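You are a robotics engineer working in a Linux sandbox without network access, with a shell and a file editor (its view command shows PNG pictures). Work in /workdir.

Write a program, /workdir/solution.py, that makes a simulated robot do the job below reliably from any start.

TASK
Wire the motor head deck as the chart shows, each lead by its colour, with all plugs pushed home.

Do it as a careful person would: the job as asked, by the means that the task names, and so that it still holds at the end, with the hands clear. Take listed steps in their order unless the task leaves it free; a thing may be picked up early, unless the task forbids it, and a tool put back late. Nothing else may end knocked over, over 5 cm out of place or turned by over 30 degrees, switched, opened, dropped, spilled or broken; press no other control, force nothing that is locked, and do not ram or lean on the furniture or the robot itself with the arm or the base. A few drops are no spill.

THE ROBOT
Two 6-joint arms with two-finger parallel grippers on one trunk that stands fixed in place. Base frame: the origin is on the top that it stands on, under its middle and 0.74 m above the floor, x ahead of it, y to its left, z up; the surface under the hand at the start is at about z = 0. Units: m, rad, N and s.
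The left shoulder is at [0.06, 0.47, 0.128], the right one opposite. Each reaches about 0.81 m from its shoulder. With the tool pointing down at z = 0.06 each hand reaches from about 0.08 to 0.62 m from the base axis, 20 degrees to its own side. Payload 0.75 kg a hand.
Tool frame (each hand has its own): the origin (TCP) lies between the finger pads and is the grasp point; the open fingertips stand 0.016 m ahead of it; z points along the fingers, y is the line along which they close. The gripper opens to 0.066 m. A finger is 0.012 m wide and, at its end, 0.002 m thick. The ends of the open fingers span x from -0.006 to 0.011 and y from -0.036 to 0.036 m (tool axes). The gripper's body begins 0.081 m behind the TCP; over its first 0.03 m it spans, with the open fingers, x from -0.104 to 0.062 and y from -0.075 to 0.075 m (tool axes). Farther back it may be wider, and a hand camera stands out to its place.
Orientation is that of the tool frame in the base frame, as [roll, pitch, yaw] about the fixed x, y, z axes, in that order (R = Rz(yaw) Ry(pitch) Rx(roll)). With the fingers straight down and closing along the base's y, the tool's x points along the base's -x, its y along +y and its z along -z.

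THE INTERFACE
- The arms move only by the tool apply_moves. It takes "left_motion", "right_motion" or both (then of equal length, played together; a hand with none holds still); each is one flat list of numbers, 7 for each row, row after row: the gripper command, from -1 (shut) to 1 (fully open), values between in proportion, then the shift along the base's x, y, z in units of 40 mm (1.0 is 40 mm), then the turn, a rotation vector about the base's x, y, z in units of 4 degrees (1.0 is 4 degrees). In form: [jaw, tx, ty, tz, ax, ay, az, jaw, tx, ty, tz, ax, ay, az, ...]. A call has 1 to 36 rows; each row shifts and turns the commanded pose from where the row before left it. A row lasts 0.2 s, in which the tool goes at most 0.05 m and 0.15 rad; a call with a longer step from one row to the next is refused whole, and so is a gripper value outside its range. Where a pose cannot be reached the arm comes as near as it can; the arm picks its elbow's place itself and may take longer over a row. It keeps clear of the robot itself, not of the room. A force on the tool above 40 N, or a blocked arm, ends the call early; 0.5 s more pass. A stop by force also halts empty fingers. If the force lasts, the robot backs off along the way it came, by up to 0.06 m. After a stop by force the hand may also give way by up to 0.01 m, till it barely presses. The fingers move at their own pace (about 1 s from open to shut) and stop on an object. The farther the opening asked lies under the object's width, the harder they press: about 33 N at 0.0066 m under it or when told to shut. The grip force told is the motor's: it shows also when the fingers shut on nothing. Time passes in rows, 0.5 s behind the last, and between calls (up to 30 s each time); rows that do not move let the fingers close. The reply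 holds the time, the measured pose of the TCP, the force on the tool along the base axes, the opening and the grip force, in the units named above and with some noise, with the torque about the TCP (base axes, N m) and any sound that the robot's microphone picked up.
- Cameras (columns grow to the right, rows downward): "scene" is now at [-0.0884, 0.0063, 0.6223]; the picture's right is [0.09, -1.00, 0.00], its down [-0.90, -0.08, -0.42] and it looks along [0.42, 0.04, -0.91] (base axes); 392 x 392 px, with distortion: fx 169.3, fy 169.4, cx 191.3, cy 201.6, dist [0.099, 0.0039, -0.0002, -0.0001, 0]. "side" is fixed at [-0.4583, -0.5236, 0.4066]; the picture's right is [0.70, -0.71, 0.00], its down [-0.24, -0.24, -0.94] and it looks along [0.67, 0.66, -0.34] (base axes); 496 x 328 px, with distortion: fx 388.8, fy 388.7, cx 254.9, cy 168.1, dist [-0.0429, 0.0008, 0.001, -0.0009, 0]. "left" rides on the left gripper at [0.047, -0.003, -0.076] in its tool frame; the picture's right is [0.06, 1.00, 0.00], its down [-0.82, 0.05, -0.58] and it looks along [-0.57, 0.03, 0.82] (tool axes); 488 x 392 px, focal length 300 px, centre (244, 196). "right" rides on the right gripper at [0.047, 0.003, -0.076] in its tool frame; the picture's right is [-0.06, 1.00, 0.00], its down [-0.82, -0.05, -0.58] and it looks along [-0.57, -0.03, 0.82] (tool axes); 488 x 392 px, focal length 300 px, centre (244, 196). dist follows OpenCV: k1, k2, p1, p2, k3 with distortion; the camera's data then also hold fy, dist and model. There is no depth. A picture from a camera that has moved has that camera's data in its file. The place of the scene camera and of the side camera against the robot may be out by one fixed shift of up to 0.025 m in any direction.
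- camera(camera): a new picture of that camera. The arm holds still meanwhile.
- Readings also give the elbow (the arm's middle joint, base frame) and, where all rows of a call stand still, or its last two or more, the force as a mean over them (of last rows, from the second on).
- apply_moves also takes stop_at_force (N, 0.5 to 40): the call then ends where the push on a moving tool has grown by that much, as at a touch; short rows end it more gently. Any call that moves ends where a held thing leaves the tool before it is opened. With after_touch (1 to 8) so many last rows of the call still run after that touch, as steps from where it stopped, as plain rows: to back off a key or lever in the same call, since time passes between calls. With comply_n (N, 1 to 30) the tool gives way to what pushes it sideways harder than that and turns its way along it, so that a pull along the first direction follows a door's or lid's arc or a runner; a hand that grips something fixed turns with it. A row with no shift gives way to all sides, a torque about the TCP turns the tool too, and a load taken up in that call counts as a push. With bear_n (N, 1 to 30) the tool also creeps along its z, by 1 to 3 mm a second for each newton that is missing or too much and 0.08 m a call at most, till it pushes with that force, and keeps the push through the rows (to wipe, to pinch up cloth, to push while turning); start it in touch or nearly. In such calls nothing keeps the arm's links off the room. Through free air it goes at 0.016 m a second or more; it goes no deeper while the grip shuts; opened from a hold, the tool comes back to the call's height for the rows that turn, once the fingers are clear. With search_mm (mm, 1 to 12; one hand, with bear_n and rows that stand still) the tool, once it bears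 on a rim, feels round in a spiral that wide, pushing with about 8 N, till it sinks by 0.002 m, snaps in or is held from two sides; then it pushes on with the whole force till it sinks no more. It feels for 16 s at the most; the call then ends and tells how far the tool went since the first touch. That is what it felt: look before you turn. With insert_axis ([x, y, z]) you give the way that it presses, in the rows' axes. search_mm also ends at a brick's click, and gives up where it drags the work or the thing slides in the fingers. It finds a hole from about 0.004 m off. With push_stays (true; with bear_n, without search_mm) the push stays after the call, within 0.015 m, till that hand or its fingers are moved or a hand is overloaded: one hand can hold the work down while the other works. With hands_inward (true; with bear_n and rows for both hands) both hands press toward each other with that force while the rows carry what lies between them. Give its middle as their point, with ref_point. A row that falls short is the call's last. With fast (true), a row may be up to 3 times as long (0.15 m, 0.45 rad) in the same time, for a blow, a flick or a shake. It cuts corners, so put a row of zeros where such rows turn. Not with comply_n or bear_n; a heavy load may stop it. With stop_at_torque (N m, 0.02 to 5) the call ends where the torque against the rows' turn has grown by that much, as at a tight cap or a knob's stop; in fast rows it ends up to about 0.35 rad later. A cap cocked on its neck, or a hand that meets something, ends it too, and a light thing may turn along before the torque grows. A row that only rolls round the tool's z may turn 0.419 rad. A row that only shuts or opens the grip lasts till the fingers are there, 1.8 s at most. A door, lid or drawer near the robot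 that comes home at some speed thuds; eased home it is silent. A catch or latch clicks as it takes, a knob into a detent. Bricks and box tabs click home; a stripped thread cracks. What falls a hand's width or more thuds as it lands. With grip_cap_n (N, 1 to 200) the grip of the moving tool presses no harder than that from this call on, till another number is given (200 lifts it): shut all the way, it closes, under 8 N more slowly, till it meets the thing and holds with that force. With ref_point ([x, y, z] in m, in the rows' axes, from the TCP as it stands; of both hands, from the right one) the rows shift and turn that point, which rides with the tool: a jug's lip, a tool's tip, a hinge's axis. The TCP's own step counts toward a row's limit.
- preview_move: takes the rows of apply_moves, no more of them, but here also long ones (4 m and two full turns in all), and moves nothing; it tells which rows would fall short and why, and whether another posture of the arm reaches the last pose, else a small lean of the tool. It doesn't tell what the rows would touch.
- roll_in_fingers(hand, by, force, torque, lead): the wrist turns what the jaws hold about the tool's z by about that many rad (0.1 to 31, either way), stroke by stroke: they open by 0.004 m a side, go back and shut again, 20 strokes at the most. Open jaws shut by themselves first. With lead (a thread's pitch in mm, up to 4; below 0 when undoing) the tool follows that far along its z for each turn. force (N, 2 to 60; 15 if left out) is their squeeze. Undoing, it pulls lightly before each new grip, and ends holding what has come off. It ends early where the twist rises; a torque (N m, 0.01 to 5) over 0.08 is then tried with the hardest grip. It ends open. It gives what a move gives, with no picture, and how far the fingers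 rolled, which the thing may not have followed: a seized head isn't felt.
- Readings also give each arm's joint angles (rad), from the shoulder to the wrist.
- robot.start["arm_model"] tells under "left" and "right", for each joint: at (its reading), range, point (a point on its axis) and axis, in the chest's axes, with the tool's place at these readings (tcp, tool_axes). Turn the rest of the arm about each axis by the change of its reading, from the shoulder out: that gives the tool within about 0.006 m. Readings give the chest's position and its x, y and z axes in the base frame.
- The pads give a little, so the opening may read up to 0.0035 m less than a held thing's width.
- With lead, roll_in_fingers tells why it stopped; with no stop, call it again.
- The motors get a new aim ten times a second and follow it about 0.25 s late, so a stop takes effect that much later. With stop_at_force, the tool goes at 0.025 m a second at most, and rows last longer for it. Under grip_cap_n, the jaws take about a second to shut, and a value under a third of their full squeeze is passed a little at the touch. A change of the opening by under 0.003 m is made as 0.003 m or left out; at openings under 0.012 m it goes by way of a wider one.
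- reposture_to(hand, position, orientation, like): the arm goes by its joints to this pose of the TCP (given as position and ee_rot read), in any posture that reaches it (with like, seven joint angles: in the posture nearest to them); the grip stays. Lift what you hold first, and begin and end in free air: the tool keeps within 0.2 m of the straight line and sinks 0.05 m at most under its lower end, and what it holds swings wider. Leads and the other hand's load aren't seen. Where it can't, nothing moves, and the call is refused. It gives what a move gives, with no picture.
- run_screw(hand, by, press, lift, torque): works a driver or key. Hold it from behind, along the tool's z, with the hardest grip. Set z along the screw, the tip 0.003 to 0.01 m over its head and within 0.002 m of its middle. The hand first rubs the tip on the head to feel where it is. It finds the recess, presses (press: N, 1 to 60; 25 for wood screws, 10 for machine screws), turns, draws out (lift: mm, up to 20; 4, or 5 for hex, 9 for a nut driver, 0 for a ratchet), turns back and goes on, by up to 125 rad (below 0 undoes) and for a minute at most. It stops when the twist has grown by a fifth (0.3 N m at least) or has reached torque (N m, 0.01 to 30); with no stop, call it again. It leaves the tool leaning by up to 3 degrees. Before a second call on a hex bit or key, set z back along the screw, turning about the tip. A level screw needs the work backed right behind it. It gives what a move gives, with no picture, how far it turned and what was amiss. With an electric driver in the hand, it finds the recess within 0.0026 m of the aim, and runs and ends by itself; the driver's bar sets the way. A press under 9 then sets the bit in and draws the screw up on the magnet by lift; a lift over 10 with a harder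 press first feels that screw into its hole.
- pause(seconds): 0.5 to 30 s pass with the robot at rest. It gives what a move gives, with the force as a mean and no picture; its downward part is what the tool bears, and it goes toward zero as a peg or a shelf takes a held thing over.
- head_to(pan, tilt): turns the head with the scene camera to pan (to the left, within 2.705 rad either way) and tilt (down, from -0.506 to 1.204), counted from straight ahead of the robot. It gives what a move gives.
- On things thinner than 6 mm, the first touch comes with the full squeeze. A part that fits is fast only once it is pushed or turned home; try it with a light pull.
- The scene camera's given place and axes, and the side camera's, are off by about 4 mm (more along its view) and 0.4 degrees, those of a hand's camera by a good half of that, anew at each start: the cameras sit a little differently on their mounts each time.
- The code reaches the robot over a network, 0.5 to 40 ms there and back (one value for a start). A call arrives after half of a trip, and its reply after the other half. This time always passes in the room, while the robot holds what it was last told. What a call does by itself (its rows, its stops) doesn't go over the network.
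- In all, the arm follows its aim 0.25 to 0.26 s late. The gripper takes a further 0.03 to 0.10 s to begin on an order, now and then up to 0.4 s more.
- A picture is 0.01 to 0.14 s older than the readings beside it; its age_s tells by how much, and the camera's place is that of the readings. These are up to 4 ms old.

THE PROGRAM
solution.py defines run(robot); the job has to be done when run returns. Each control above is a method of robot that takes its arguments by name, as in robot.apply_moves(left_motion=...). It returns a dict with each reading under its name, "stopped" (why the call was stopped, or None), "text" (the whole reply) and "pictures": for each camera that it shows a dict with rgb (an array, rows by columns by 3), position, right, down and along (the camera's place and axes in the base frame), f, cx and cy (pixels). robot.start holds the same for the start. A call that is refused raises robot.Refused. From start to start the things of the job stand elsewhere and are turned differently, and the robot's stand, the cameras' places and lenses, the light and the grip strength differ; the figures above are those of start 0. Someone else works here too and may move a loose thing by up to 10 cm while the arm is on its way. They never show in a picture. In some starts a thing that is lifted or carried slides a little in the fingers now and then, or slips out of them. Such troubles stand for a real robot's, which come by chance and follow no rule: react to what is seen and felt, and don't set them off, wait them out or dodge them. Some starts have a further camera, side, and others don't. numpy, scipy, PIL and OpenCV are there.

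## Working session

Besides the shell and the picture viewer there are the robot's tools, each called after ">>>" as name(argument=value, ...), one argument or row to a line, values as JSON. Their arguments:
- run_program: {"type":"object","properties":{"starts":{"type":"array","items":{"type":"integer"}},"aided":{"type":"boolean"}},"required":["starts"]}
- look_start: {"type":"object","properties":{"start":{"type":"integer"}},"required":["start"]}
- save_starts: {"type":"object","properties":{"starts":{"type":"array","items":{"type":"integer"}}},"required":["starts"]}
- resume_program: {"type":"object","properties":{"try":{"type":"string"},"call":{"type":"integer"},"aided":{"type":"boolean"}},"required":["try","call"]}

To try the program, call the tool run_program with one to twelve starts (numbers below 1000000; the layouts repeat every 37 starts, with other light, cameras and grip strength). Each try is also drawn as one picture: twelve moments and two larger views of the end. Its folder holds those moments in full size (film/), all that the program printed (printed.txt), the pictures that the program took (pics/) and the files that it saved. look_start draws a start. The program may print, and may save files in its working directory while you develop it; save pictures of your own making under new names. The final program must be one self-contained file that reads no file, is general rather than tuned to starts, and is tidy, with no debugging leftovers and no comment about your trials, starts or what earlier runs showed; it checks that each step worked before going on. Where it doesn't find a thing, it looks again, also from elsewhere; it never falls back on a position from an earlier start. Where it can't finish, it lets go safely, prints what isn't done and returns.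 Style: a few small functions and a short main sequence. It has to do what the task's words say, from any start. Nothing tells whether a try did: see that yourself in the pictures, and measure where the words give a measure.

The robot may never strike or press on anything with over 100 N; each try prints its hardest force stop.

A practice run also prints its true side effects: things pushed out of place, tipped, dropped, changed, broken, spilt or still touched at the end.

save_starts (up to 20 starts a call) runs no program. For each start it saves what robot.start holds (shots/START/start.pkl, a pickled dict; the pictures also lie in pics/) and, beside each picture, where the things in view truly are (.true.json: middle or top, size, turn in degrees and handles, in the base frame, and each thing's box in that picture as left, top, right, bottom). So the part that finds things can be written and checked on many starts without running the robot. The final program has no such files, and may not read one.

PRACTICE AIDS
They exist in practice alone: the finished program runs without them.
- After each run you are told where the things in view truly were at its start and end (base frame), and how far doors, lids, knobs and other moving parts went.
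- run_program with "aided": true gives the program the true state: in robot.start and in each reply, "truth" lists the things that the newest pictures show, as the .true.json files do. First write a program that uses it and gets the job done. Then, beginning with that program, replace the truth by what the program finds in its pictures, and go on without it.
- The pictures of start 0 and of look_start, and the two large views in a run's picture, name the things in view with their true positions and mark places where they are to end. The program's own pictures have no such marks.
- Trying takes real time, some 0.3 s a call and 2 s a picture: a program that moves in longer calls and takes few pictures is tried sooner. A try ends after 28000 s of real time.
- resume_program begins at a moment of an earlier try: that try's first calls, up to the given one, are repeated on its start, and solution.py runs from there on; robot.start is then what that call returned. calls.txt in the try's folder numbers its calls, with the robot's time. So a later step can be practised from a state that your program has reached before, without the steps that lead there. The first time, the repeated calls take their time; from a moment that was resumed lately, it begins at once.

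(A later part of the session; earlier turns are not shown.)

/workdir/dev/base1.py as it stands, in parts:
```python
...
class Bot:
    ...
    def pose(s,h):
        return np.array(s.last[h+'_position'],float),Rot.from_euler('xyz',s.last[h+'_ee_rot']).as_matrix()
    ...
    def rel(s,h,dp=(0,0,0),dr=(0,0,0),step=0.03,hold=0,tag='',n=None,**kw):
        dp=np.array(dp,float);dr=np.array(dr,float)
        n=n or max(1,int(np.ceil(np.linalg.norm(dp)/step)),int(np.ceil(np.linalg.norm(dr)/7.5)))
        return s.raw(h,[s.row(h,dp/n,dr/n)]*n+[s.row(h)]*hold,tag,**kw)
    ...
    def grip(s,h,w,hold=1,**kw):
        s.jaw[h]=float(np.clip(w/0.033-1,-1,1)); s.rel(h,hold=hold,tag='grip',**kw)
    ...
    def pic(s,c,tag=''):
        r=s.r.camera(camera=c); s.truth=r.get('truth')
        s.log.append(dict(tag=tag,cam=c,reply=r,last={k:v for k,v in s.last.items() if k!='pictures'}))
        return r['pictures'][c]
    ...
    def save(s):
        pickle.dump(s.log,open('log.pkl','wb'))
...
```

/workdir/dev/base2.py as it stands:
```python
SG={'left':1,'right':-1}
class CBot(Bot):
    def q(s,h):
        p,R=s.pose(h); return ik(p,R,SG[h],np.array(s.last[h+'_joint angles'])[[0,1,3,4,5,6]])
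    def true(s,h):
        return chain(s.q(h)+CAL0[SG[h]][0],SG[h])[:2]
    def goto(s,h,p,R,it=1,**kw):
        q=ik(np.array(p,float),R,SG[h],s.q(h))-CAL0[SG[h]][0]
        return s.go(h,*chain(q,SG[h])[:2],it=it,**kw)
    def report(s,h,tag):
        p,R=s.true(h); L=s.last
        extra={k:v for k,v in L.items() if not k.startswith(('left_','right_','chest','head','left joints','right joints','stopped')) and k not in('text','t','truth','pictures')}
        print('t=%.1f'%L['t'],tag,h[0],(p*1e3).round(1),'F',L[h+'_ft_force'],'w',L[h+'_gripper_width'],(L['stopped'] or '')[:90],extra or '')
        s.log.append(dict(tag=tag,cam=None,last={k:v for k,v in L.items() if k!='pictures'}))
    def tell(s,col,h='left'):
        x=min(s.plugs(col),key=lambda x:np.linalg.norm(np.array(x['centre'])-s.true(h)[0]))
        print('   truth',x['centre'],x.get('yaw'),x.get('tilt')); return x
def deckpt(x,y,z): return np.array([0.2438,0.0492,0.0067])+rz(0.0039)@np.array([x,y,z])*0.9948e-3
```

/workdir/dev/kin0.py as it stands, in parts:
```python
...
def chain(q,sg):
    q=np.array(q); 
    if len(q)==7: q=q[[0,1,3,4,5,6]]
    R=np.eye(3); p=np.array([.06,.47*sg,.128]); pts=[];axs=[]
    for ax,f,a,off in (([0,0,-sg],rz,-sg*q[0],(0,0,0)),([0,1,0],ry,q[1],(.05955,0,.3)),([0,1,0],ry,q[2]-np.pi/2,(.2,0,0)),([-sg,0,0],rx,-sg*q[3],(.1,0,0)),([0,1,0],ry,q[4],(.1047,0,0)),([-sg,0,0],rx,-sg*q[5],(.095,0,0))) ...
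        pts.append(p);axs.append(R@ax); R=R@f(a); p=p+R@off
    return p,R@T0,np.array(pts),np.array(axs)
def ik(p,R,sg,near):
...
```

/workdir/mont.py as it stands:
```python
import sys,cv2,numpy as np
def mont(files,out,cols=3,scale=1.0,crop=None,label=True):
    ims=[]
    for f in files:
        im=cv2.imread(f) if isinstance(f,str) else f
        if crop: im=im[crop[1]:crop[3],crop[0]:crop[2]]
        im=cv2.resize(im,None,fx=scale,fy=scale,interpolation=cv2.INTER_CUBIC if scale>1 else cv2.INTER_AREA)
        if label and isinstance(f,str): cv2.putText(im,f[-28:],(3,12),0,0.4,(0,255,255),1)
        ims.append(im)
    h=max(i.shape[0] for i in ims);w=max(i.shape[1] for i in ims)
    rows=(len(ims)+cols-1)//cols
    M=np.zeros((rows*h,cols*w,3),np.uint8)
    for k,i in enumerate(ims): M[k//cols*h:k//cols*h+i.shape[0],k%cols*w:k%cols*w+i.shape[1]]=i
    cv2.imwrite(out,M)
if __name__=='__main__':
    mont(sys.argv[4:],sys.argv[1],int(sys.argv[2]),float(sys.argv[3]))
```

View /workdir/tmp/a.png

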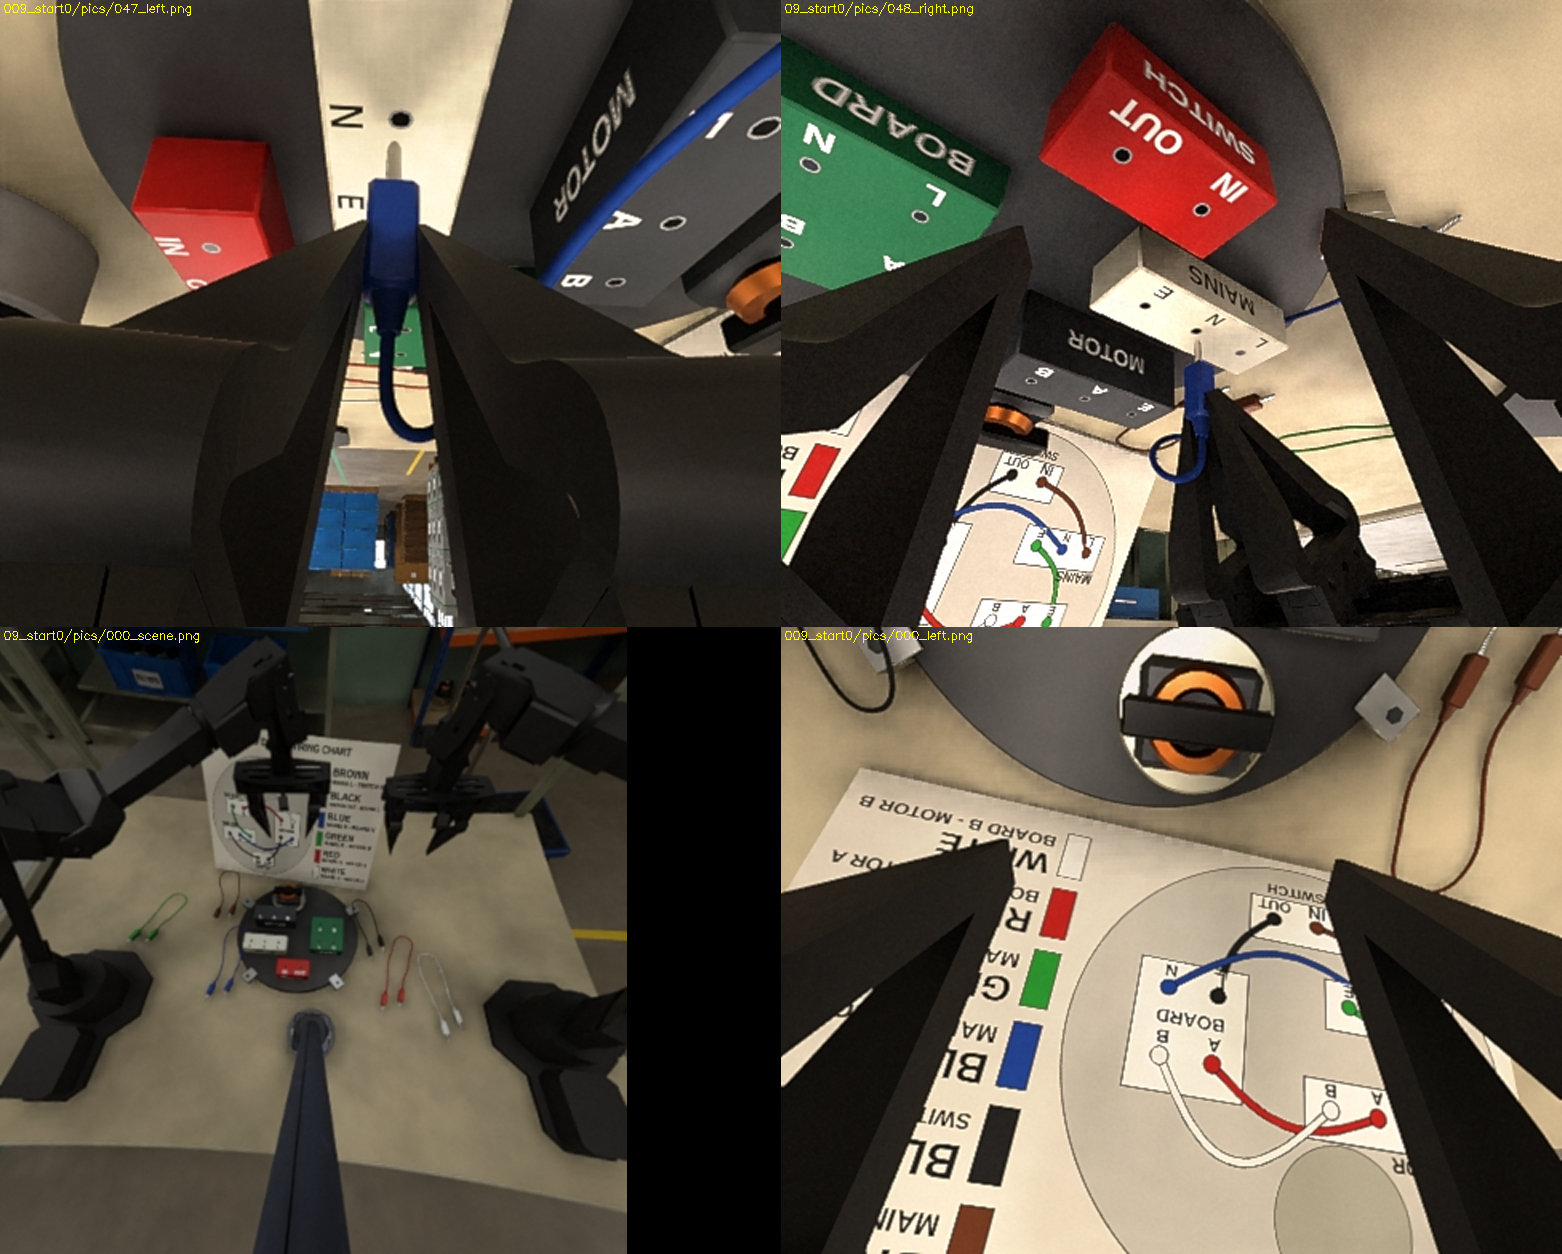

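```bash
cd /workdir; cat > dev/e8.py <<'E'
def run(robot):
    b=CBot(robot); h='left'
    b.pic(h); b.tell('blue')
    for i in range(9):
        b.rel(h,[0,0,-0.004],n=2,tag='down',hold=2)
        print(b.last['text'][:600] if i==0 else '')
        b.pic(h); b.tell('blue'); b.pic('right')
    b.save()
E
cat dev/base1.py dev/kin0.py dev/base2.py dev/e8.py > solution.py
```

```text
(no output)
```

>>> resume_program(
  try="009_start0",
  call=42,
  aided=true,
)

```text
start 0: the program ran to its end; ended at 47 s after 28 calls; force stops 0; side effects: wd blue a is still touched; picture: runs/010_start0/film.png
truly, at the start (base frame, m): brown lead middle [0.376, 0.249, 0.002]; brown bullet plug middle [0.283, 0.264, 0.006], turned -101.0 degrees; brown bullet plug middle [0.297, 0.227, 0.006], turned -101.0 degrees; black lead middle [0.302, -0.116, 0.009]; black bullet plug middle [0.207, -0.13, 0.006], turned -76.0 degrees; black bullet plug middle [0.234, -0.158, 0.006], turned -76.0 degrees; blue lead middle [0.183, 0.203, 0.01]; blue bullet plug middle [0.082, 0.234, 0.006], turned -105.0 degrees; blue bullet plug middle [0.093, 0.196, 0.006], turned -105.0 degrees; green lead middle [0.286, 0.391, 0.002]; green bullet plug middle [0.204, 0.445, 0.006], turned -114.0 degrees; green bullet plug middle [0.208, 0.406, 0.006], turned -114.0 degrees; red lead middle [0.19, -0.198, 0.002]; red bullet plug middle [0.089, -0.157, 0.006], turned -103.0 degrees; red bullet plug middle [0.1, -0.195, 0.006], turned -103.0 degrees; white lead middle [0.148, -0.273, 0.002]
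truly, at the end (base frame, m): brown lead middle [0.376, 0.249, 0.002]; brown bullet plug middle [0.283, 0.264, 0.006], turned -101.0 degrees; brown bullet plug middle [0.297, 0.227, 0.006], turned -101.0 degrees; black lead middle [0.302, -0.116, 0.009]; black bullet plug middle [0.207, -0.13, 0.006], turned -76.0 degrees; black bullet plug middle [0.234, -0.158, 0.006], turned -76.0 degrees; blue lead middle [0.218, 0.158, 0.047]; blue bullet plug middle [0.198, 0.118, 0.059], turned -179.0 degrees; blue bullet plug middle [0.11, 0.19, 0.007], turned -1.0 degrees; green lead middle [0.286, 0.391, 0.002]; green bullet plug middle [0.204, 0.445, 0.006], turned -114.0 degrees; green bullet plug middle [0.208, 0.406, 0.006], turned -114.0 degrees; red lead middle [0.19, -0.198, 0.002]; red bullet plug middle [0.089, -0.157, 0.006], turned -103.0 degrees; red bullet plug middle [0.1, -0.195, 0.006], turned -103.0 degrees; white lead middle [0.148, -0.273, 0.002]
   truth [0.197, 0.121, 0.071] 179.0 1
t=35.9 down l [199.1 125.3  88.8] F [-0.1, 1.0, 1.6] w 0.0097  
t: 35.9
left_position: [0.1952, 0.1247, 0.086]
left_ee_rot: [3.075, 0.492, 1.424]
left_ft_force: [-0.1, 1.0, 1.6]
left_mean force: [-0.09, -0.14, 1.16]
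left_torque: [0.04, 0.04, 0.02]
left_gripper_width: 0.0097
left_grip_force: 32.5
left_joint angles: [1.073, -0.073, 0.0, 2.246, 0.438, 0.571, -0.953]
left_elbow: [0.0782, 0.4368, 0.432]
right_position: [0.1199, 0.0372, 0.1109]
right_ee_rot: [-3.122, 0.377, -2.431]
right_ft_force: [0.4, -3.9, -0.2]
right_mean force: [-0.15, -3.55, 0.1]
right_torque: [-0.05, 0.02, -0.04]
right_gripper_width: 0.0659
right_grip_force: 0.1
right_joint angles: [1.567
   truth [0.197, 0.121, 0.068] 179.0 1
t=37.3 down l [198.9 125.6  84.8] F [0.0, 2.4, 5.9] w 0.0097  

   truth [0.197, 0.121, 0.064] 179.0 1
t=38.7 down l [199.6 124.6  84.5] F [-1.3, 4.1, 8.7] w 0.0097  

   truth [0.198, 0.12, 0.063] 179.0 1
t=40.1 down l [199.8 123.   84.1] F [-2.1, 4.6, 13.5] w 0.0097  

   truth [0.198, 0.119, 0.063] 180.0 4
t=41.5 down l [200.4 122.4  80.3] F [-1.5, 4.3, 14.0] w 0.0097  

   truth [0.198, 0.119, 0.06] -180.0 8
t=42.9 down l [200.5 121.3  79.6] F [-2.9, 5.2, 16.7] w 0.0097  

   truth [0.198, 0.118, 0.059] -179.0 10
t=44.3 down l [200.2 120.8  79.3] F [-4.3, 13.1, 26.6] w 0.0097  

   truth [0.198, 0.118, 0.059] -179.0 11
t=45.7 down l [200.2 120.3  78.8] F [-5.8, 14.8, 29.1] w 0.0101  

   truth [0.198, 0.118, 0.059] -179.0 11
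t=47.1 down l [200.4 119.5  77.2] F [-6.4, 14.6, 29.0] w 0.0101  

   truth [0.198, 0.118, 0.059] -179.0 11
```

```bash
cd /workdir; ls runs/010_start0/pics; python3 - <<'E'
import glob,cv2,numpy as np
from mont import mont
L=sorted(glob.glob('runs/010_start0/pics/*_left.png'));R=sorted(glob.glob('runs/010_start0/pics/*_right.png'))
ims=[cv2.imread(f)[40:260,170:330] for f in L[-9:]]+[cv2.imread(f)[150:370,190:350] for f in R[-9:]]
mont(ims,'tmp/a.png',9,1.3)
E
```

```text
049_right.json
049_right.png
050_left.json
050_left.png
052_left.json
052_left.png
053_right.json
053_right.png
055_left.json
055_left.png
056_right.json
056_right.png
059_left.json
059_left.png
060_right.json
060_right.png
062_left.json
062_left.png
063_right.json
063_right.png
065_left.json
065_left.png
066_right.json
066_right.png
068_left.json
068_left.png
069_right.json
069_right.png
072_left.json
072_left.png
073_right.json
073_right.png
075_left.json
075_left.png
076_right.json
076_right.png
078_left.json
078_left.png
079_right.json
079_right.png
```

View /workdir/tmp/a.png

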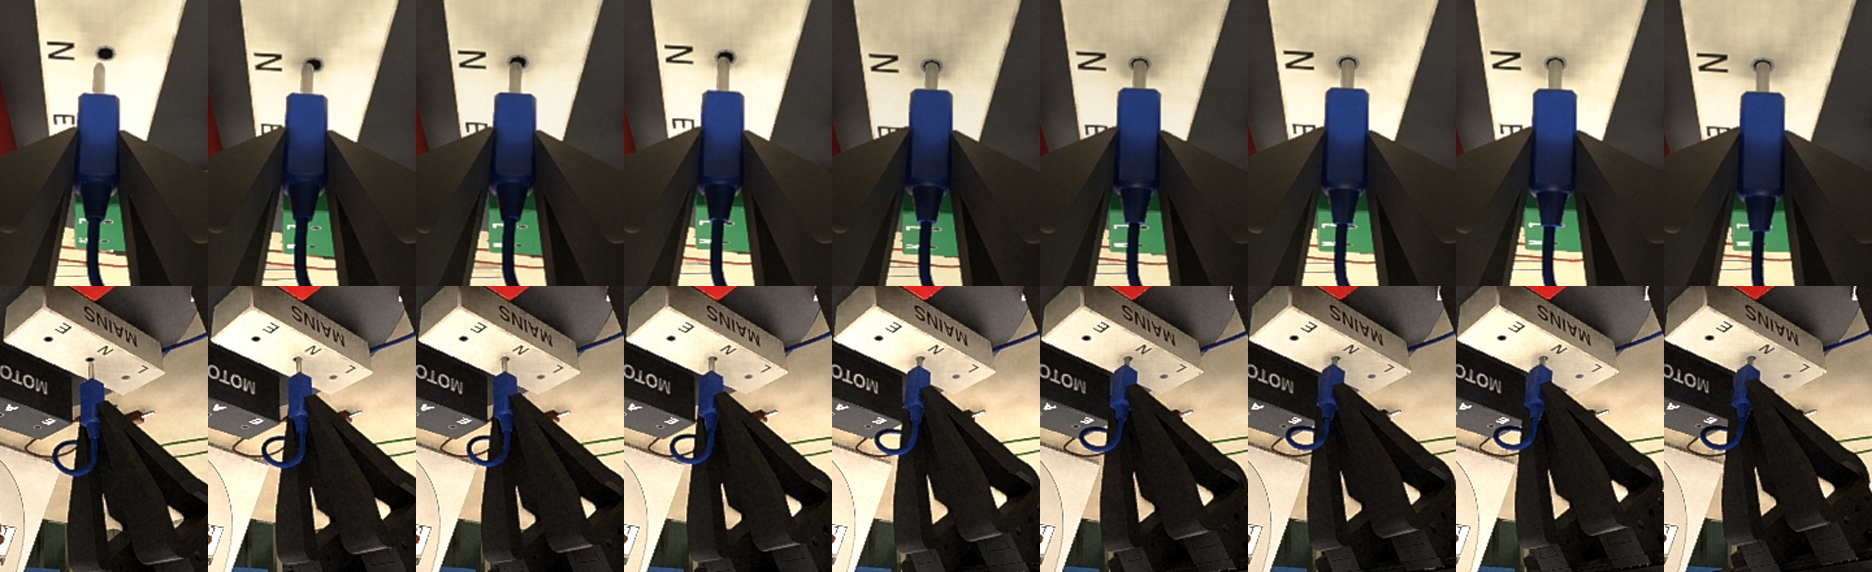

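```bash
cd /workdir; cat > dev/e8.py <<'E'
def run(robot):
    b=CBot(robot); h='left'
    b.pic(h); b.tell('blue')
    b.rel(h,[0,0,-0.004],n=2,tag='down',hold=2)
    b.pic(h); b.tell('blue'); b.pic('right')
    b.rel(h,hold=3,bear_n=20,search_mm=3,insert_axis=[0,0,-1],tag='search')
    print(b.last['text'][-900:])
    b.pic(h); b.tell('blue'); b.pic('right')
    b.rel(h,hold=3,bear_n=28,search_mm=1,insert_axis=[0,0,-1],tag='search')
    print(b.last['text'][-500:])
    b.pic(h); b.tell('blue'); b.pic('right')
    b.grip(h,0.02,hold=2)
    b.pic(h); b.tell('blue'); b.pic('right')
    b.rel(h,[0,0,0.04])
    b.pic(h); b.tell('blue'); b.pic('right')
    b.save()
E
cat dev/base1.py dev/kin0.py dev/base2.py dev/e8.py > solution.py
```

```text
(no output)
```

>>> resume_program(
  try="009_start0",
  call=42,
  aided=true,
)

```text
start 0: the program ran to its end; ended at 61 s after 16 calls; force stops 0; side effects: none; picture: runs/011_start0/film.png
truly, at the start (base frame, m): brown lead middle [0.376, 0.249, 0.002]; brown bullet plug middle [0.283, 0.264, 0.006], turned -101.0 degrees; brown bullet plug middle [0.297, 0.227, 0.006], turned -101.0 degrees; black lead middle [0.302, -0.116, 0.009]; black bullet plug middle [0.207, -0.13, 0.006], turned -76.0 degrees; black bullet plug middle [0.234, -0.158, 0.006], turned -76.0 degrees; blue lead middle [0.183, 0.203, 0.01]; blue bullet plug middle [0.082, 0.234, 0.006], turned -105.0 degrees; blue bullet plug middle [0.093, 0.196, 0.006], turned -105.0 degrees; green lead middle [0.286, 0.391, 0.002]; green bullet plug middle [0.204, 0.445, 0.006], turned -114.0 degrees; green bullet plug middle [0.208, 0.406, 0.006], turned -114.0 degrees; red lead middle [0.19, -0.198, 0.002]; red bullet plug middle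 [0.089, -0.157, 0.006], turned -103.0 degrees; red bullet plug middle [0.1, -0.195, 0.006], turned -103.0 degrees; white lead middle [0.148, -0.273, 0.002]
truly, at the end (base frame, m): brown lead middle [0.376, 0.249, 0.002]; brown bullet plug middle [0.283, 0.264, 0.006], turned -101.0 degrees; brown bullet plug middle [0.297, 0.227, 0.006], turned -101.0 degrees; black lead middle [0.302, -0.116, 0.009]; black bullet plug middle [0.207, -0.13, 0.006], turned -76.0 degrees; black bullet plug middle [0.234, -0.158, 0.006], turned -76.0 degrees; blue lead middle [0.217, 0.163, 0.045]; blue bullet plug middle [0.198, 0.121, 0.054], turned -180.0 degrees; blue bullet plug middle [0.11, 0.19, 0.007], turned -1.0 degrees; green lead middle [0.286, 0.391, 0.002]; green bullet plug middle [0.204, 0.445, 0.006], turned -114.0 degrees; green bullet plug middle [0.208, 0.406, 0.006], turned -114.0 degrees; red lead middle [0.19, -0.198, 0.002]; red bullet plug middle [0.089, -0.157, 0.006], turned -103.0 degrees; red bullet plug middle [0.1, -0.195, 0.006], turned -103.0 degrees; white lead middle [0.148, -0.273, 0.002]
   truth [0.197, 0.121, 0.071] 179.0 1
t=35.9 down l [199.2 125.5  88.6] F [0.2, -0.3, 0.0] w 0.0097  
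   truth [0.197, 0.121, 0.068] 179.0 1
t=41.3 search l [199.6 125.6  74.5] F [-0.1, -0.9, -1.8] w 0.0097 stopped in row 4 (left hand): it sank and bears again, or is held from two sides; the comm {'the left tool went since the first touch': [0.0002, 0.0012, -0.0098]}
5, 0.03, 0.02]
left_gripper_width: 0.0097
left_grip_force: 32.6
left_joint angles: [1.066, -0.058, 0.0, 2.313, 0.595, 0.457, -1.114]
left_elbow: [0.0801, 0.433, 0.4311]
right_position: [0.1189, 0.0379, 0.1111]
right_ee_rot: [-3.126, 0.375, -2.433]
right_ft_force: [0.3, 0.7, -0.1]
right_mean force: [0.04, -2.81, -0.08]
right_torque: [0.05, -0.04, -0.03]
right_gripper_width: 0.0659
right_grip_force: 0.1
right_joint angles: [1.567, 0.41, 0.0, 1.44, -0.333, 1.077, 0.99]
right_elbow: [0.0598, -0.296, 0.379]
left joints allow a turn about the tool's z of: [1.92, -4.189]
the left tool went since the first touch: [0.0002, 0.0012, -0.0098]
chest position: [0.0001, -0.0003, 0.1279]
chest axes: [[1.0, 0.0, 0.0], [0.0, 1.0, 0.0], [0.0, 0.0, 1.0]]
head pan, tilt: [0.087, 1.134]
stopped in row 4 (left hand): it sank and bears again, or is held from two sides; the commanded pose is now the measured one
   truth [0.198, 0.121, 0.055] -179.0 3
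t=58.5 search l [199.7 125.5  74. ] F [-3.0, 6.4, 8.7] w 0.0097  {'the left tool went since the first touch': [0.0, 0.0001, -0.0006]}
right_mean force: [-0.12, -0.03, -0.14]
right_torque: [0.01, 0.03, -0.04]
right_gripper_width: 0.0659
right_grip_force: 0.1
right_joint angles: [1.567, 0.41, 0.0, 1.44, -0.332, 1.077, 0.988]
right_elbow: [0.0611, -0.296, 0.3789]
left joints allow a turn about the tool's z of: [1.92, -4.189]
the left tool went since the first touch: [0.0, 0.0001, -0.0006]
chest position: [0.0001, -0.0003, 0.1279]
chest axes: [[1.0, 0.0, 0.0001], [0.0, 1.0, 0.0], [-0.0001, 0.0, 1.0]]
head pan, tilt: [0.087, 1.134]
   truth [0.198, 0.121, 0.054] -180.0 3
t=59.9 grip l [200.8 126.7  70.7] F [0.5, -0.2, -0.2] w 0.0198  
   truth [0.198, 0.121, 0.054] -180.0 2
t=60.9  l [198.1 128.8 101.7] F [0.0, 0.2, -1.6] w 0.0198  
   truth [0.198, 0.121, 0.054] -180.0 2
```

```bash
cd /workdir; python3 - <<'E'
import glob,cv2,numpy as np
from mont import mont
L=sorted(glob.glob('runs/011_start0/pics/*_left.png'));R=sorted(glob.glob('runs/011_start0/pics/*_right.png'))
ims=[cv2.imread(f)[40:260,170:330] for f in L[-5:]]+[cv2.imread(f)[150:370,190:350] for f in R[-5:]]
mont(ims,'tmp/a.png',5,2.2)
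import pickle
log=pickle.load(open('runs/011_start0/log.pkl','rb'))
for l in log:
    if l['cam']: t=l['reply']['truth']
print(t)
E
```

```text
[{'name': 'brown lead', 'centre': [0.376, 0.249, 0.002], 'corners': [[0.318, 0.223, 0.006], [0.424, 0.237, 0.002], [0.421, 0.275, 0.002], [0.305, 0.26, 0.006]], 'top_z': 0.006}, {'name': 'brown bullet plug', 'centre': [0.283, 0.264, 0.006], 'size': [0.011, 0.011, 0.048], 'yaw': -101.0, 'tilt': 90, 'foot_top_z': [0.0, 0.011]}, {'name': 'brown bullet plug', 'centre': [0.297, 0.227, 0.006], 'size': [0.011, 0.011, 0.048], 'yaw': -101.0, 'tilt': 90, 'foot_top_z': [0.0, 0.011]}, {'name': 'black lead', 'centre': [0.302, -0.116, 0.009], 'corners': [[0.255, -0.153, 0.006], [0.355, -0.116, 0.004], [0.341, -0.086, 0.017], [0.228, -0.124, 0.006]], 'top_z': 0.022}, {'name': 'black bullet plug', 'centre': [0.207, -0.13, 0.006], 'size': [0.011, 0.011, 0.048], 'yaw': -76.0, 'tilt': 90, 'foot_top_z': [0.0, 0.011]}, {'name': 'black bullet plug', 'centre': [0.234, -0.158, 0.006], 'size': [0.011, 0.011, 0.048], 'yaw': -76.0, 'tilt': 90, 'foot_top_z': [0.0, 0.011]}, {'name': 'blue lead', 'centre': [0.217, 0.163, 0.045], 'corners': [[0.201, 0.115, 0.096], [0.219, 0.113, 0.084], [0.265, 0.189, 0.042], [0.132, 0.19, 0.01]], 'top_z': 0.096}, {'name': 'blue bullet plug', 'centre': [0.198, 0.121, 0.054], 'size': [0.011, 0.011, 0.048], 'yaw': -180.0, 'tilt': 2, 'foot_top_z': [0.03, 0.079]}, {'name': 'blue bullet plug', 'centre': [0.11, 0.19, 0.007], 'size': [0.011, 0.011, 0.048], 'yaw': -1.0, 'tilt': 81, 'foot_top_z': [-0.002, 0.016]}, {'name': 'green lead', 'centre': [0.286, 0.391, 0.002], 'corners': [[0.322, 0.351, 0.002], [0.338, 0.382, 0.002], [0.224, 0.436, 0.006], [0.228, 0.397, 0.006]], 'top_z': 0.006}, {'name': 'green bullet plug', 'centre': [0.204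, 0.445, 0.006], 'size': [0.011, 0.011, 0.048], 'yaw': -114.0, 'tilt': 90, 'foot_top_z': [0.0, 0.011]}, {'name': 'green bullet plug', 'centre': [0.208, 0.406, 0.006], 'size': [0.011, 0.011, 0.048], 'yaw': -114.0, 'tilt': 90, 'foot_top_z': [0.0, 0.011]}, {'name': 'red lead', 'centre': [0.19, -0.198, 0.002], 'corners': [[0.247, -0.23, 0.002], [0.255, -0.203, 0.002], [0.11, -0.162, 0.006], [0.121, -0.2, 0.006]], 'top_z': 0.006}, {'name': 'red bullet plug', 'centre': [0.089, -0.157, 0.006], 'size': [0.011, 0.011, 0.048], 'yaw': -103.0, 'tilt': 90, 'foot_top_z': [0.0, 0.011]}, {'name': 'red bullet plug', 'centre': [0.1, -0.195, 0.006], 'size': [0.011, 0.011, 0.048], 'yaw': -103.0, 'tilt': 90, 'foot_top_z': [0.0, 0.011]}, {'name': 'white lead', 'centre': [0.148, -0.273, 0.002], 'corners': [[0.087, -0.305, 0.006], [0.21, -0.277, 0.002], [0.205, -0.245, 0.002], [0.061, -0.275, 0.006]], 'top_z': 0.006}]
```

View /workdir/tmp/a.png

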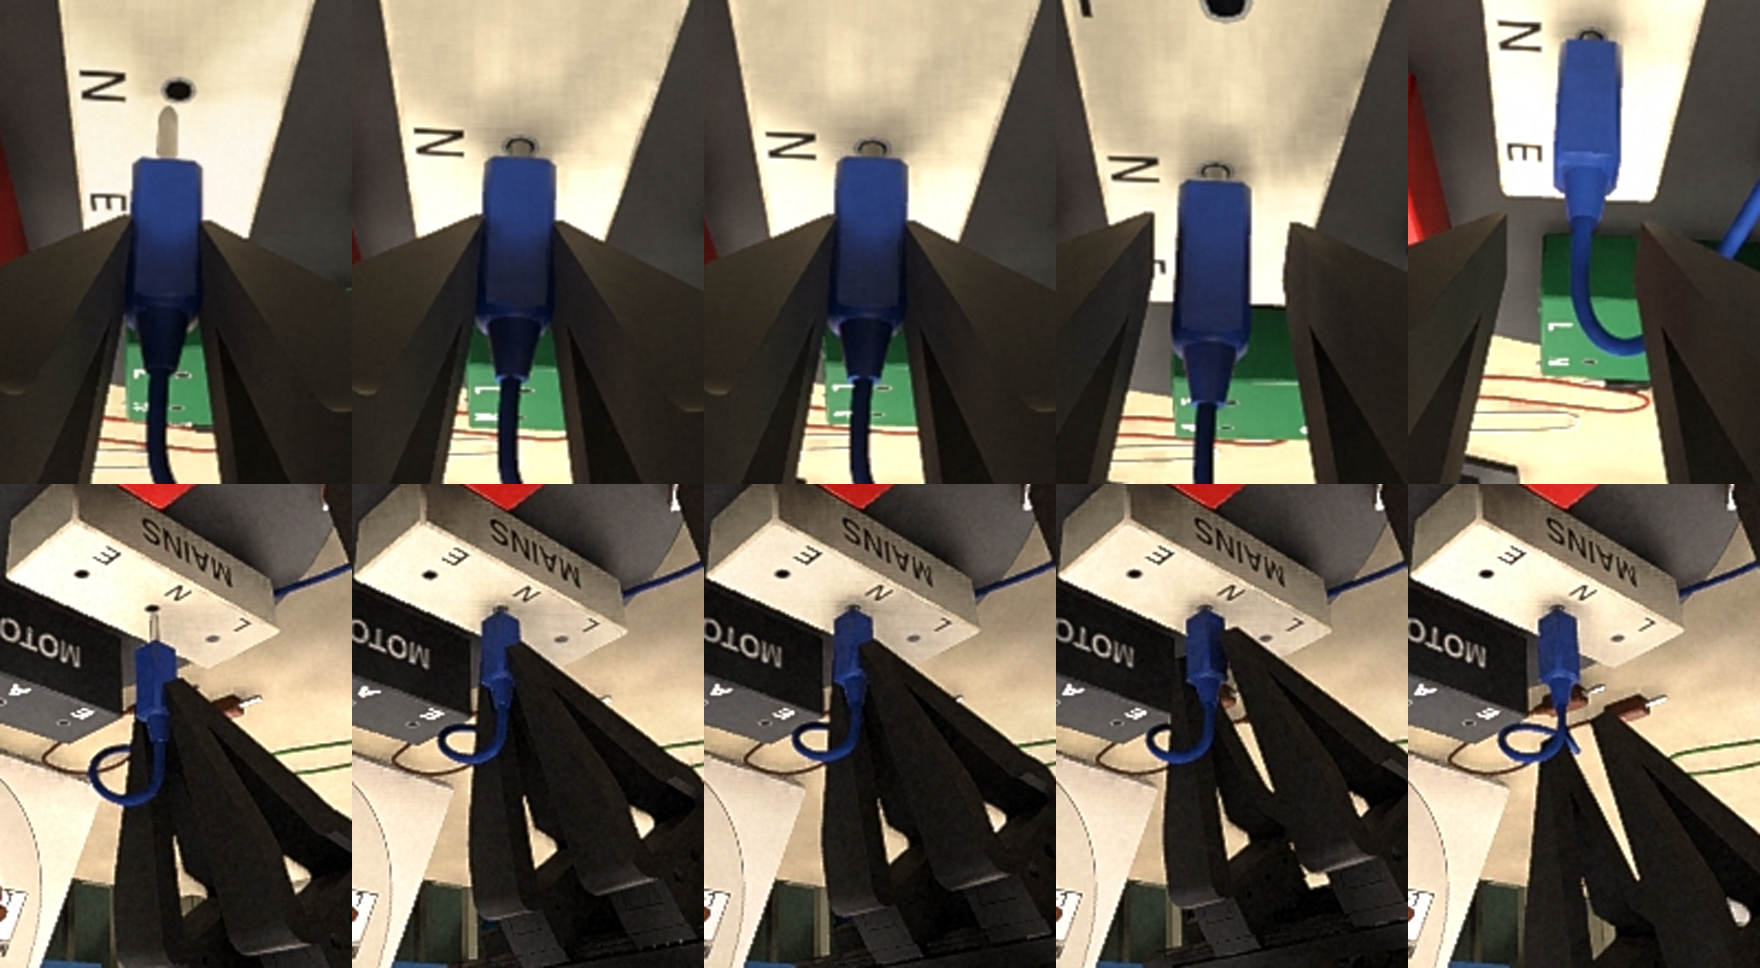

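```bash
cd /workdir; cat runs/011_start0/calls.txt | tail -18; cat > dev/e8.py <<'E'
def run(robot):
    b=CBot(robot); h='left'
    b.pic(h); b.tell('blue')
    for f in (15,22,30,30):
        b.rel(h,hold=10,bear_n=f,insert_axis=[0,0,-1],tag='bear %d'%f,push_stays=True)
        print(b.last['text'][-200:], b.last['left_mean force'])
        b.pic(h); b.tell('blue'); b.pic('right')
    for i in range(8):
        b.rel(h,[0,0,0.004],n=2,tag='up',hold=2)
        b.pic(h); b.tell('blue')
    b.save()
E
cat dev/base1.py dev/kin0.py dev/base2.py dev/e8.py > solution.py
```

```text
41 34.5 s camera
42 34.5 s camera
43 34.5 s camera
44 35.9 s apply_moves
45 35.9 s camera
46 36.0 s camera
47 41.3 s apply_moves
48 41.3 s camera
49 41.4 s camera
50 58.5 s apply_moves
51 58.5 s camera
52 58.6 s camera
53 59.9 s apply_moves
54 60.0 s camera
55 60.0 s camera
56 60.9 s apply_moves
57 61.0 s camera
58 61.0 s camera
```

>>> resume_program(
  try="011_start0",
  call=47,
  aided=true,
)

```text
start 0: the program ran to its end; ended at 62 s after 29 calls; force stops 1, the hardest at 51 N; side effects: wd blue a is still touched; picture: runs/012_start0/film.png
truly, at the start (base frame, m): brown lead middle [0.376, 0.249, 0.002]; brown bullet plug middle [0.283, 0.264, 0.006], turned -101.0 degrees; brown bullet plug middle [0.297, 0.227, 0.006], turned -101.0 degrees; black lead middle [0.302, -0.116, 0.009]; black bullet plug middle [0.207, -0.13, 0.006], turned -76.0 degrees; black bullet plug middle [0.234, -0.158, 0.006], turned -76.0 degrees; blue lead middle [0.183, 0.203, 0.01]; blue bullet plug middle [0.082, 0.234, 0.006], turned -105.0 degrees; blue bullet plug middle [0.093, 0.196, 0.006], turned -105.0 degrees; green lead middle [0.286, 0.391, 0.002]; green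 bullet plug middle [0.204, 0.445, 0.006], turned -114.0 degrees; green bullet plug middle [0.208, 0.406, 0.006], turned -114.0 degrees; red lead middle [0.19, -0.198, 0.002]; red bullet plug middle [0.089, -0.157, 0.006], turned -103.0 degrees; red bullet plug middle [0.1, -0.195, 0.006], turned -103.0 degrees; white lead middle [0.148, -0.273, 0.002]
truly, at the end (base frame, m): brown lead middle [0.376, 0.249, 0.002]; brown bullet plug middle [0.283, 0.264, 0.006], turned -101.0 degrees; brown bullet plug middle [0.297, 0.227, 0.006], turned -101.0 degrees; black lead middle [0.302, -0.116, 0.009]; black bullet plug middle [0.207, -0.13, 0.006], turned -76.0 degrees; black bullet plug middle [0.234, -0.158, 0.006], turned -76.0 degrees; blue lead middle [0.217, 0.165, 0.045]; blue bullet plug middle [0.198, 0.123, 0.055], turned 180.0 degrees; blue bullet plug middle [0.11, 0.19, 0.007], turned -1.0 degrees; green lead middle [0.286, 0.391, 0.002]; green bullet plug middle [0.204, 0.445, 0.006], turned -114.0 degrees; green bullet plug middle [0.208, 0.406, 0.006], turned -114.0 degrees; red lead middle [0.19, -0.198, 0.002]; red bullet plug middle [0.089, -0.157, 0.006], turned -103.0 degrees; red bullet plug middle [0.1, -0.195, 0.006], turned -103.0 degrees; white lead middle [0.148, -0.273, 0.002]
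 position: [0.0001, -0.0003, 0.1279]
chest axes: [[1.0, 0.0, 0.0001], [0.0, 1.0, 0.0001], [-0.0001, -0.0001, 1.0]]
head pan, tilt: [0.087, 1.134] [-4.51, 13.35, 15.96]
   truth [0.198, 0.121, 0.055] -179.0 3
t=46.9 bear 22 l [199.7 124.5  74. ] F [-5.5, 17.2, 23.8] w 0.0097  
llow a turn about the tool's z of: [1.92, -4.189]
chest position: [0.0001, -0.0003, 0.1279]
chest axes: [[1.0, 0.0, 0.0002], [0.0, 1.0, 0.0001], [-0.0002, -0.0001, 1.0]]
head pan, tilt: [0.087, 1.134] [-5.74, 17.79, 22.57]
   truth [0.198, 0.121, 0.055] -179.0 3
t=49.7 bear 30 l [199.6 117.5  62. ] F [-5.8, 6.0, 20.6] w 0.0101  
low a turn about the tool's z of: [1.745, -4.363]
chest position: [0.0001, -0.0003, 0.1279]
chest axes: [[1.0, 0.0, 0.0001], [0.0, 1.0, 0.0001], [-0.0001, -0.0001, 1.0]]
head pan, tilt: [0.087, 1.134] [-7.32, 16.46, 25.83]
   truth [0.198, 0.121, 0.055] -179.0 3
t=50.9 bear 30 l [199.7 117.   60.1] F [-0.6, 0.2, 1.3] w 0.0097 stopped in row 3 (left hand): the force on the tool passed its limit at 51 N (the readings {'stops so far': '1, the hardest at 51 N'}
34]
stops so far: 1, the hardest at 51 N
stopped in row 3 (left hand): the force on the tool passed its limit at 51 N (the readings are from after the stop); the commanded pose is now the measured one [-6.07, 12.27, 27.69]
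   truth [0.198, 0.121, 0.055] -180.0 3
t=52.3 up l [199.5 117.4  60.2] F [1.1, -5.0, -4.5] w 0.0097  {'stops so far': '1, the hardest at 51 N'}
   truth [0.198, 0.121, 0.055] 180.0 2
t=53.7 up l [199.5 118.1  60.3] F [2.4, -8.8, -10.6] w 0.0097  {'stops so far': '1, the hardest at 51 N'}
   truth [0.198, 0.122, 0.055] 180.0 2
t=55.0 up l [199.6 118.4  60.4] F [4.7, -13.9, -17.2] w 0.0097  {'stops so far': '1, the hardest at 51 N'}
   truth [0.198, 0.123, 0.055] -180.0 3
t=56.4 up l [199.7 118.9  61.1] F [6.5, -14.8, -19.9] w 0.0097  {'stops so far': '1, the hardest at 51 N'}
   truth [0.198, 0.123, 0.055] -180.0 3
t=57.8 up l [199.6 120.3  62.6] F [7.3, -13.1, -21.1] w 0.0097  {'stops so far': '1, the hardest at 51 N'}
   truth [0.198, 0.123, 0.055] 180.0 3
t=59.1 up l [199.7 121.   63.7] F [7.6, -14.5, -24.0] w 0.0097  {'stops so far': '1, the hardest at 51 N'}
   truth [0.198, 0.123, 0.055] 180.0 3
t=60.5 up l [199.3 122.1  65.4] F [8.7, -16.3, -28.2] w 0.0097  {'stops so far': '1, the hardest at 51 N'}
   truth [0.198, 0.123, 0.055] 180.0 4
t=61.9 up l [199.6 122.8  66.7] F [9.1, -16.5, -28.0] w 0.0101  {'stops so far': '1, the hardest at 51 N'}
   truth [0.198, 0.123, 0.055] 180.0 4
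```

```bash
cd /workdir; cat > tmp/c1.py <<'E'
import sys; sys.path.insert(0,'dev')
from kin0 import *
import pickle
np.set_printoptions(precision=3,suppress=True,linewidth=170)
log=pickle.load(open('runs/012_start0/log.pkl','rb'))
mv=[l for l in log if l['cam'] is None]
def st(L):
    p=np.array(L['left_position']);R=Rot.from_euler('xyz',L['left_ee_rot']).as_matrix()
    q=ik(p,R,1,np.array(L['left_joint angles'])[[0,1,3,4,5,6]]); return p,R,q
p0,R0,q0=st(mv[3]['last'])
for i,m in enumerate(mv[3:]):
    L=m['last'];p,R,q=st(L)
    qc=ik(p0+[0,0,.004*i],R0,1,q0)
    _,_,pts,ax=chain(q,1)
    J=np.vstack([np.cross(ax,p-pts).T,ax.T])
    tau=-J.T@np.r_[L['left_ft_force'],L['left_torque']]
    print(i,'dq',(qc-q)*1e3,'tau',tau,'k',tau/(qc-q))
E
python3 tmp/c1.py
```

```text
0 dq [0. 0. 0. 0. 0. 0.] tau [-0.206  0.545  0.332 -0.133 -0.081 -0.025] k [-inf  inf  inf -inf -inf -inf]
1 dq [ -0.251 -10.251  -2.001  -9.315   5.086  17.249] tau [-0.284 -1.202  0.532 -0.1    0.382  0.024] k [1130.304  117.303 -265.904   10.729   75.063    1.379]
2 dq [ -0.074 -20.147  -2.418  -4.605   7.31   13.308] tau [-0.351 -3.164  0.106 -0.042  0.618  0.046] k [4712.153  157.059  -43.665    9.133   84.594    3.429]
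3 dq [ -1.04  -30.197  -3.799  -3.74   13.806  11.166] tau [-0.221 -5.209  0.112 -0.018  1.105  0.051] k [212.96  172.488 -29.515   4.869  80.04    4.531]
4 dq [ -1.709 -38.78   -3.387   5.201  15.518   5.308] tau [ 0.318 -6.148 -0.186  0.08   1.369  0.02 ] k [-186.231  158.529   54.928   15.329   88.249    3.815]
5 dq [  0.406 -42.379  -6.424   9.096  14.343   4.198] tau [ 0.834 -6.646 -0.986  0.288  1.38   0.036] k [2053.196  156.821  153.572   31.708   96.184    8.519]
6 dq [  2.942 -49.495  -7.735   4.465  14.157  11.503] tau [ 0.763 -7.557 -1.343  0.366  1.507  0.067] k [259.302 152.689 173.595  81.905 106.472   5.788]
7 dq [  2.082 -51.697 -12.687   8.356  18.711   6.957] tau [ 0.94  -8.968 -1.948  0.455  1.643  0.042] k [451.6   173.475 153.524  54.499  87.81    6.037]
8 dq [  4.441 -58.185 -12.991  10.132  16.592   9.706] tau [ 0.969 -8.897 -1.797  0.546  1.733  0.116] k [218.313 152.915 138.287  53.889 104.438  11.993]/workdir/tmp/c1.py:17: RuntimeWarning: divide by zero encountered in divide
  print(i,'dq',(qc-q)*1e3,'tau',tau,'k',tau/(qc-q))
```

```bash
cd /workdir; python3 - <<'E'
import glob,cv2,numpy as np
from mont import mont
L=sorted(glob.glob('runs/012_start0/pics/*_left.png'));R=sorted(glob.glob('runs/012_start0/pics/*_right.png'))
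print(len(L),len(R))
ims=[cv2.imread(f)[40:260,170:330] for f in L[-13:][:5]+L[-1:]]+[cv2.imread(f)[150:370,190:350] for f in R[-4:]]
mont(ims,'tmp/a.png',5,2.2)
E
```

```text
13 4
```

View /workdir/tmp/a.png

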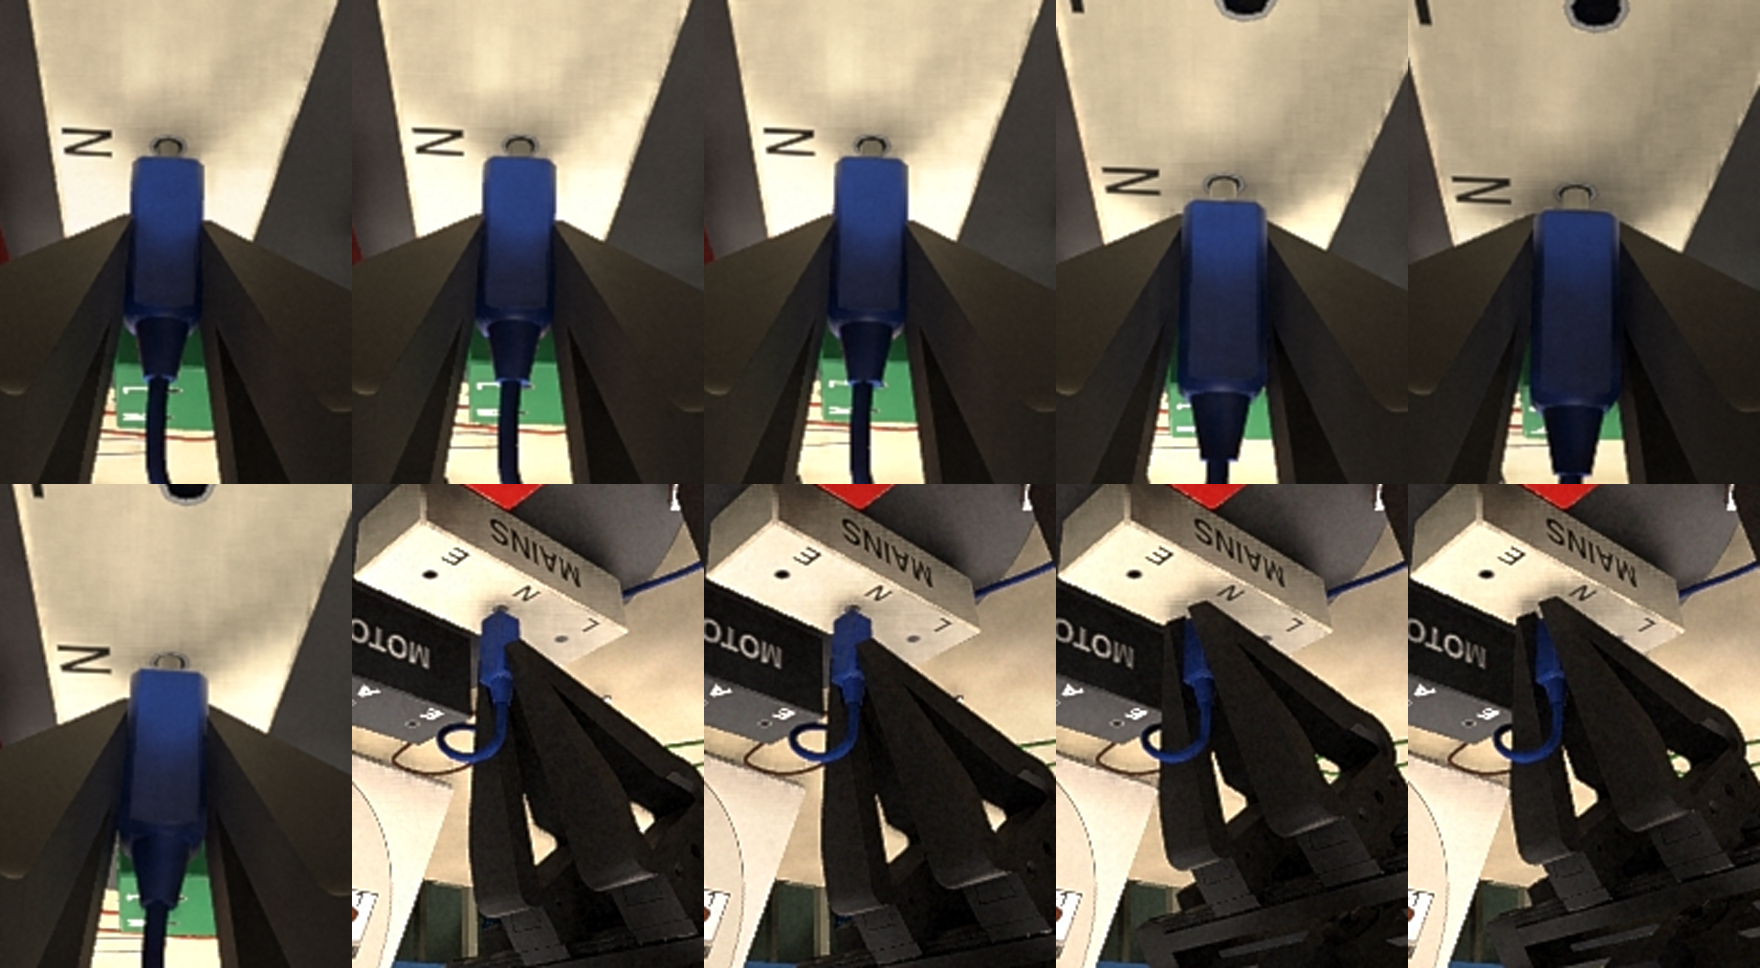

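```bash
cd /workdir; cat >> dev/base2.py <<'E'
KP=np.array([150,180,160,60,90,10.])
def jac(q,sg,pt):
    _,_,pts,ax=chain(q,sg); return np.vstack([np.cross(ax,pt-pts).T,ax.T])
def wrench_cmd(q,sg,tip_tool,F,T=(0,0,0)):
    p,R=chain(q,sg)[:2]
    return chain(q+jac(q,sg,p+R@tip_tool).T@np.r_[F,T]/KP,sg)[:2]
E
cat > dev/e8.py <<'E'
def run(robot):
    b=CBot(robot); h='left'
    b.pic(h); b.tell('blue')
    cp,cR=b.pose(h); q0=b.q(h)
    for f in (-6,-12,-18,-24,-28,-10,0,5,10,15,20,25):
        p,R=wrench_cmd(q0,1,[0.0175,0.002,0.0405],[0,0,f])
        b.rel(h,p-cp,Rot.from_matrix(R@cR.T).as_rotvec(degrees=True),n=2,hold=2,tag='f %d'%f); cp,cR=p,R
        print('   dq',(ik(p,R,1,q0)-b.q(h))*1e3,'tau',-jac(b.q(h),1,b.pose(h)[0]).T@np.r_[b.last['left_mean force'],b.last['left_torque']],b.last['left_torque'])
        b.pic(h); b.tell('blue')
    b.save()
E
cat dev/base1.py dev/kin0.py dev/base2.py dev/e8.py > solution.py
```

```text
(no output)
```

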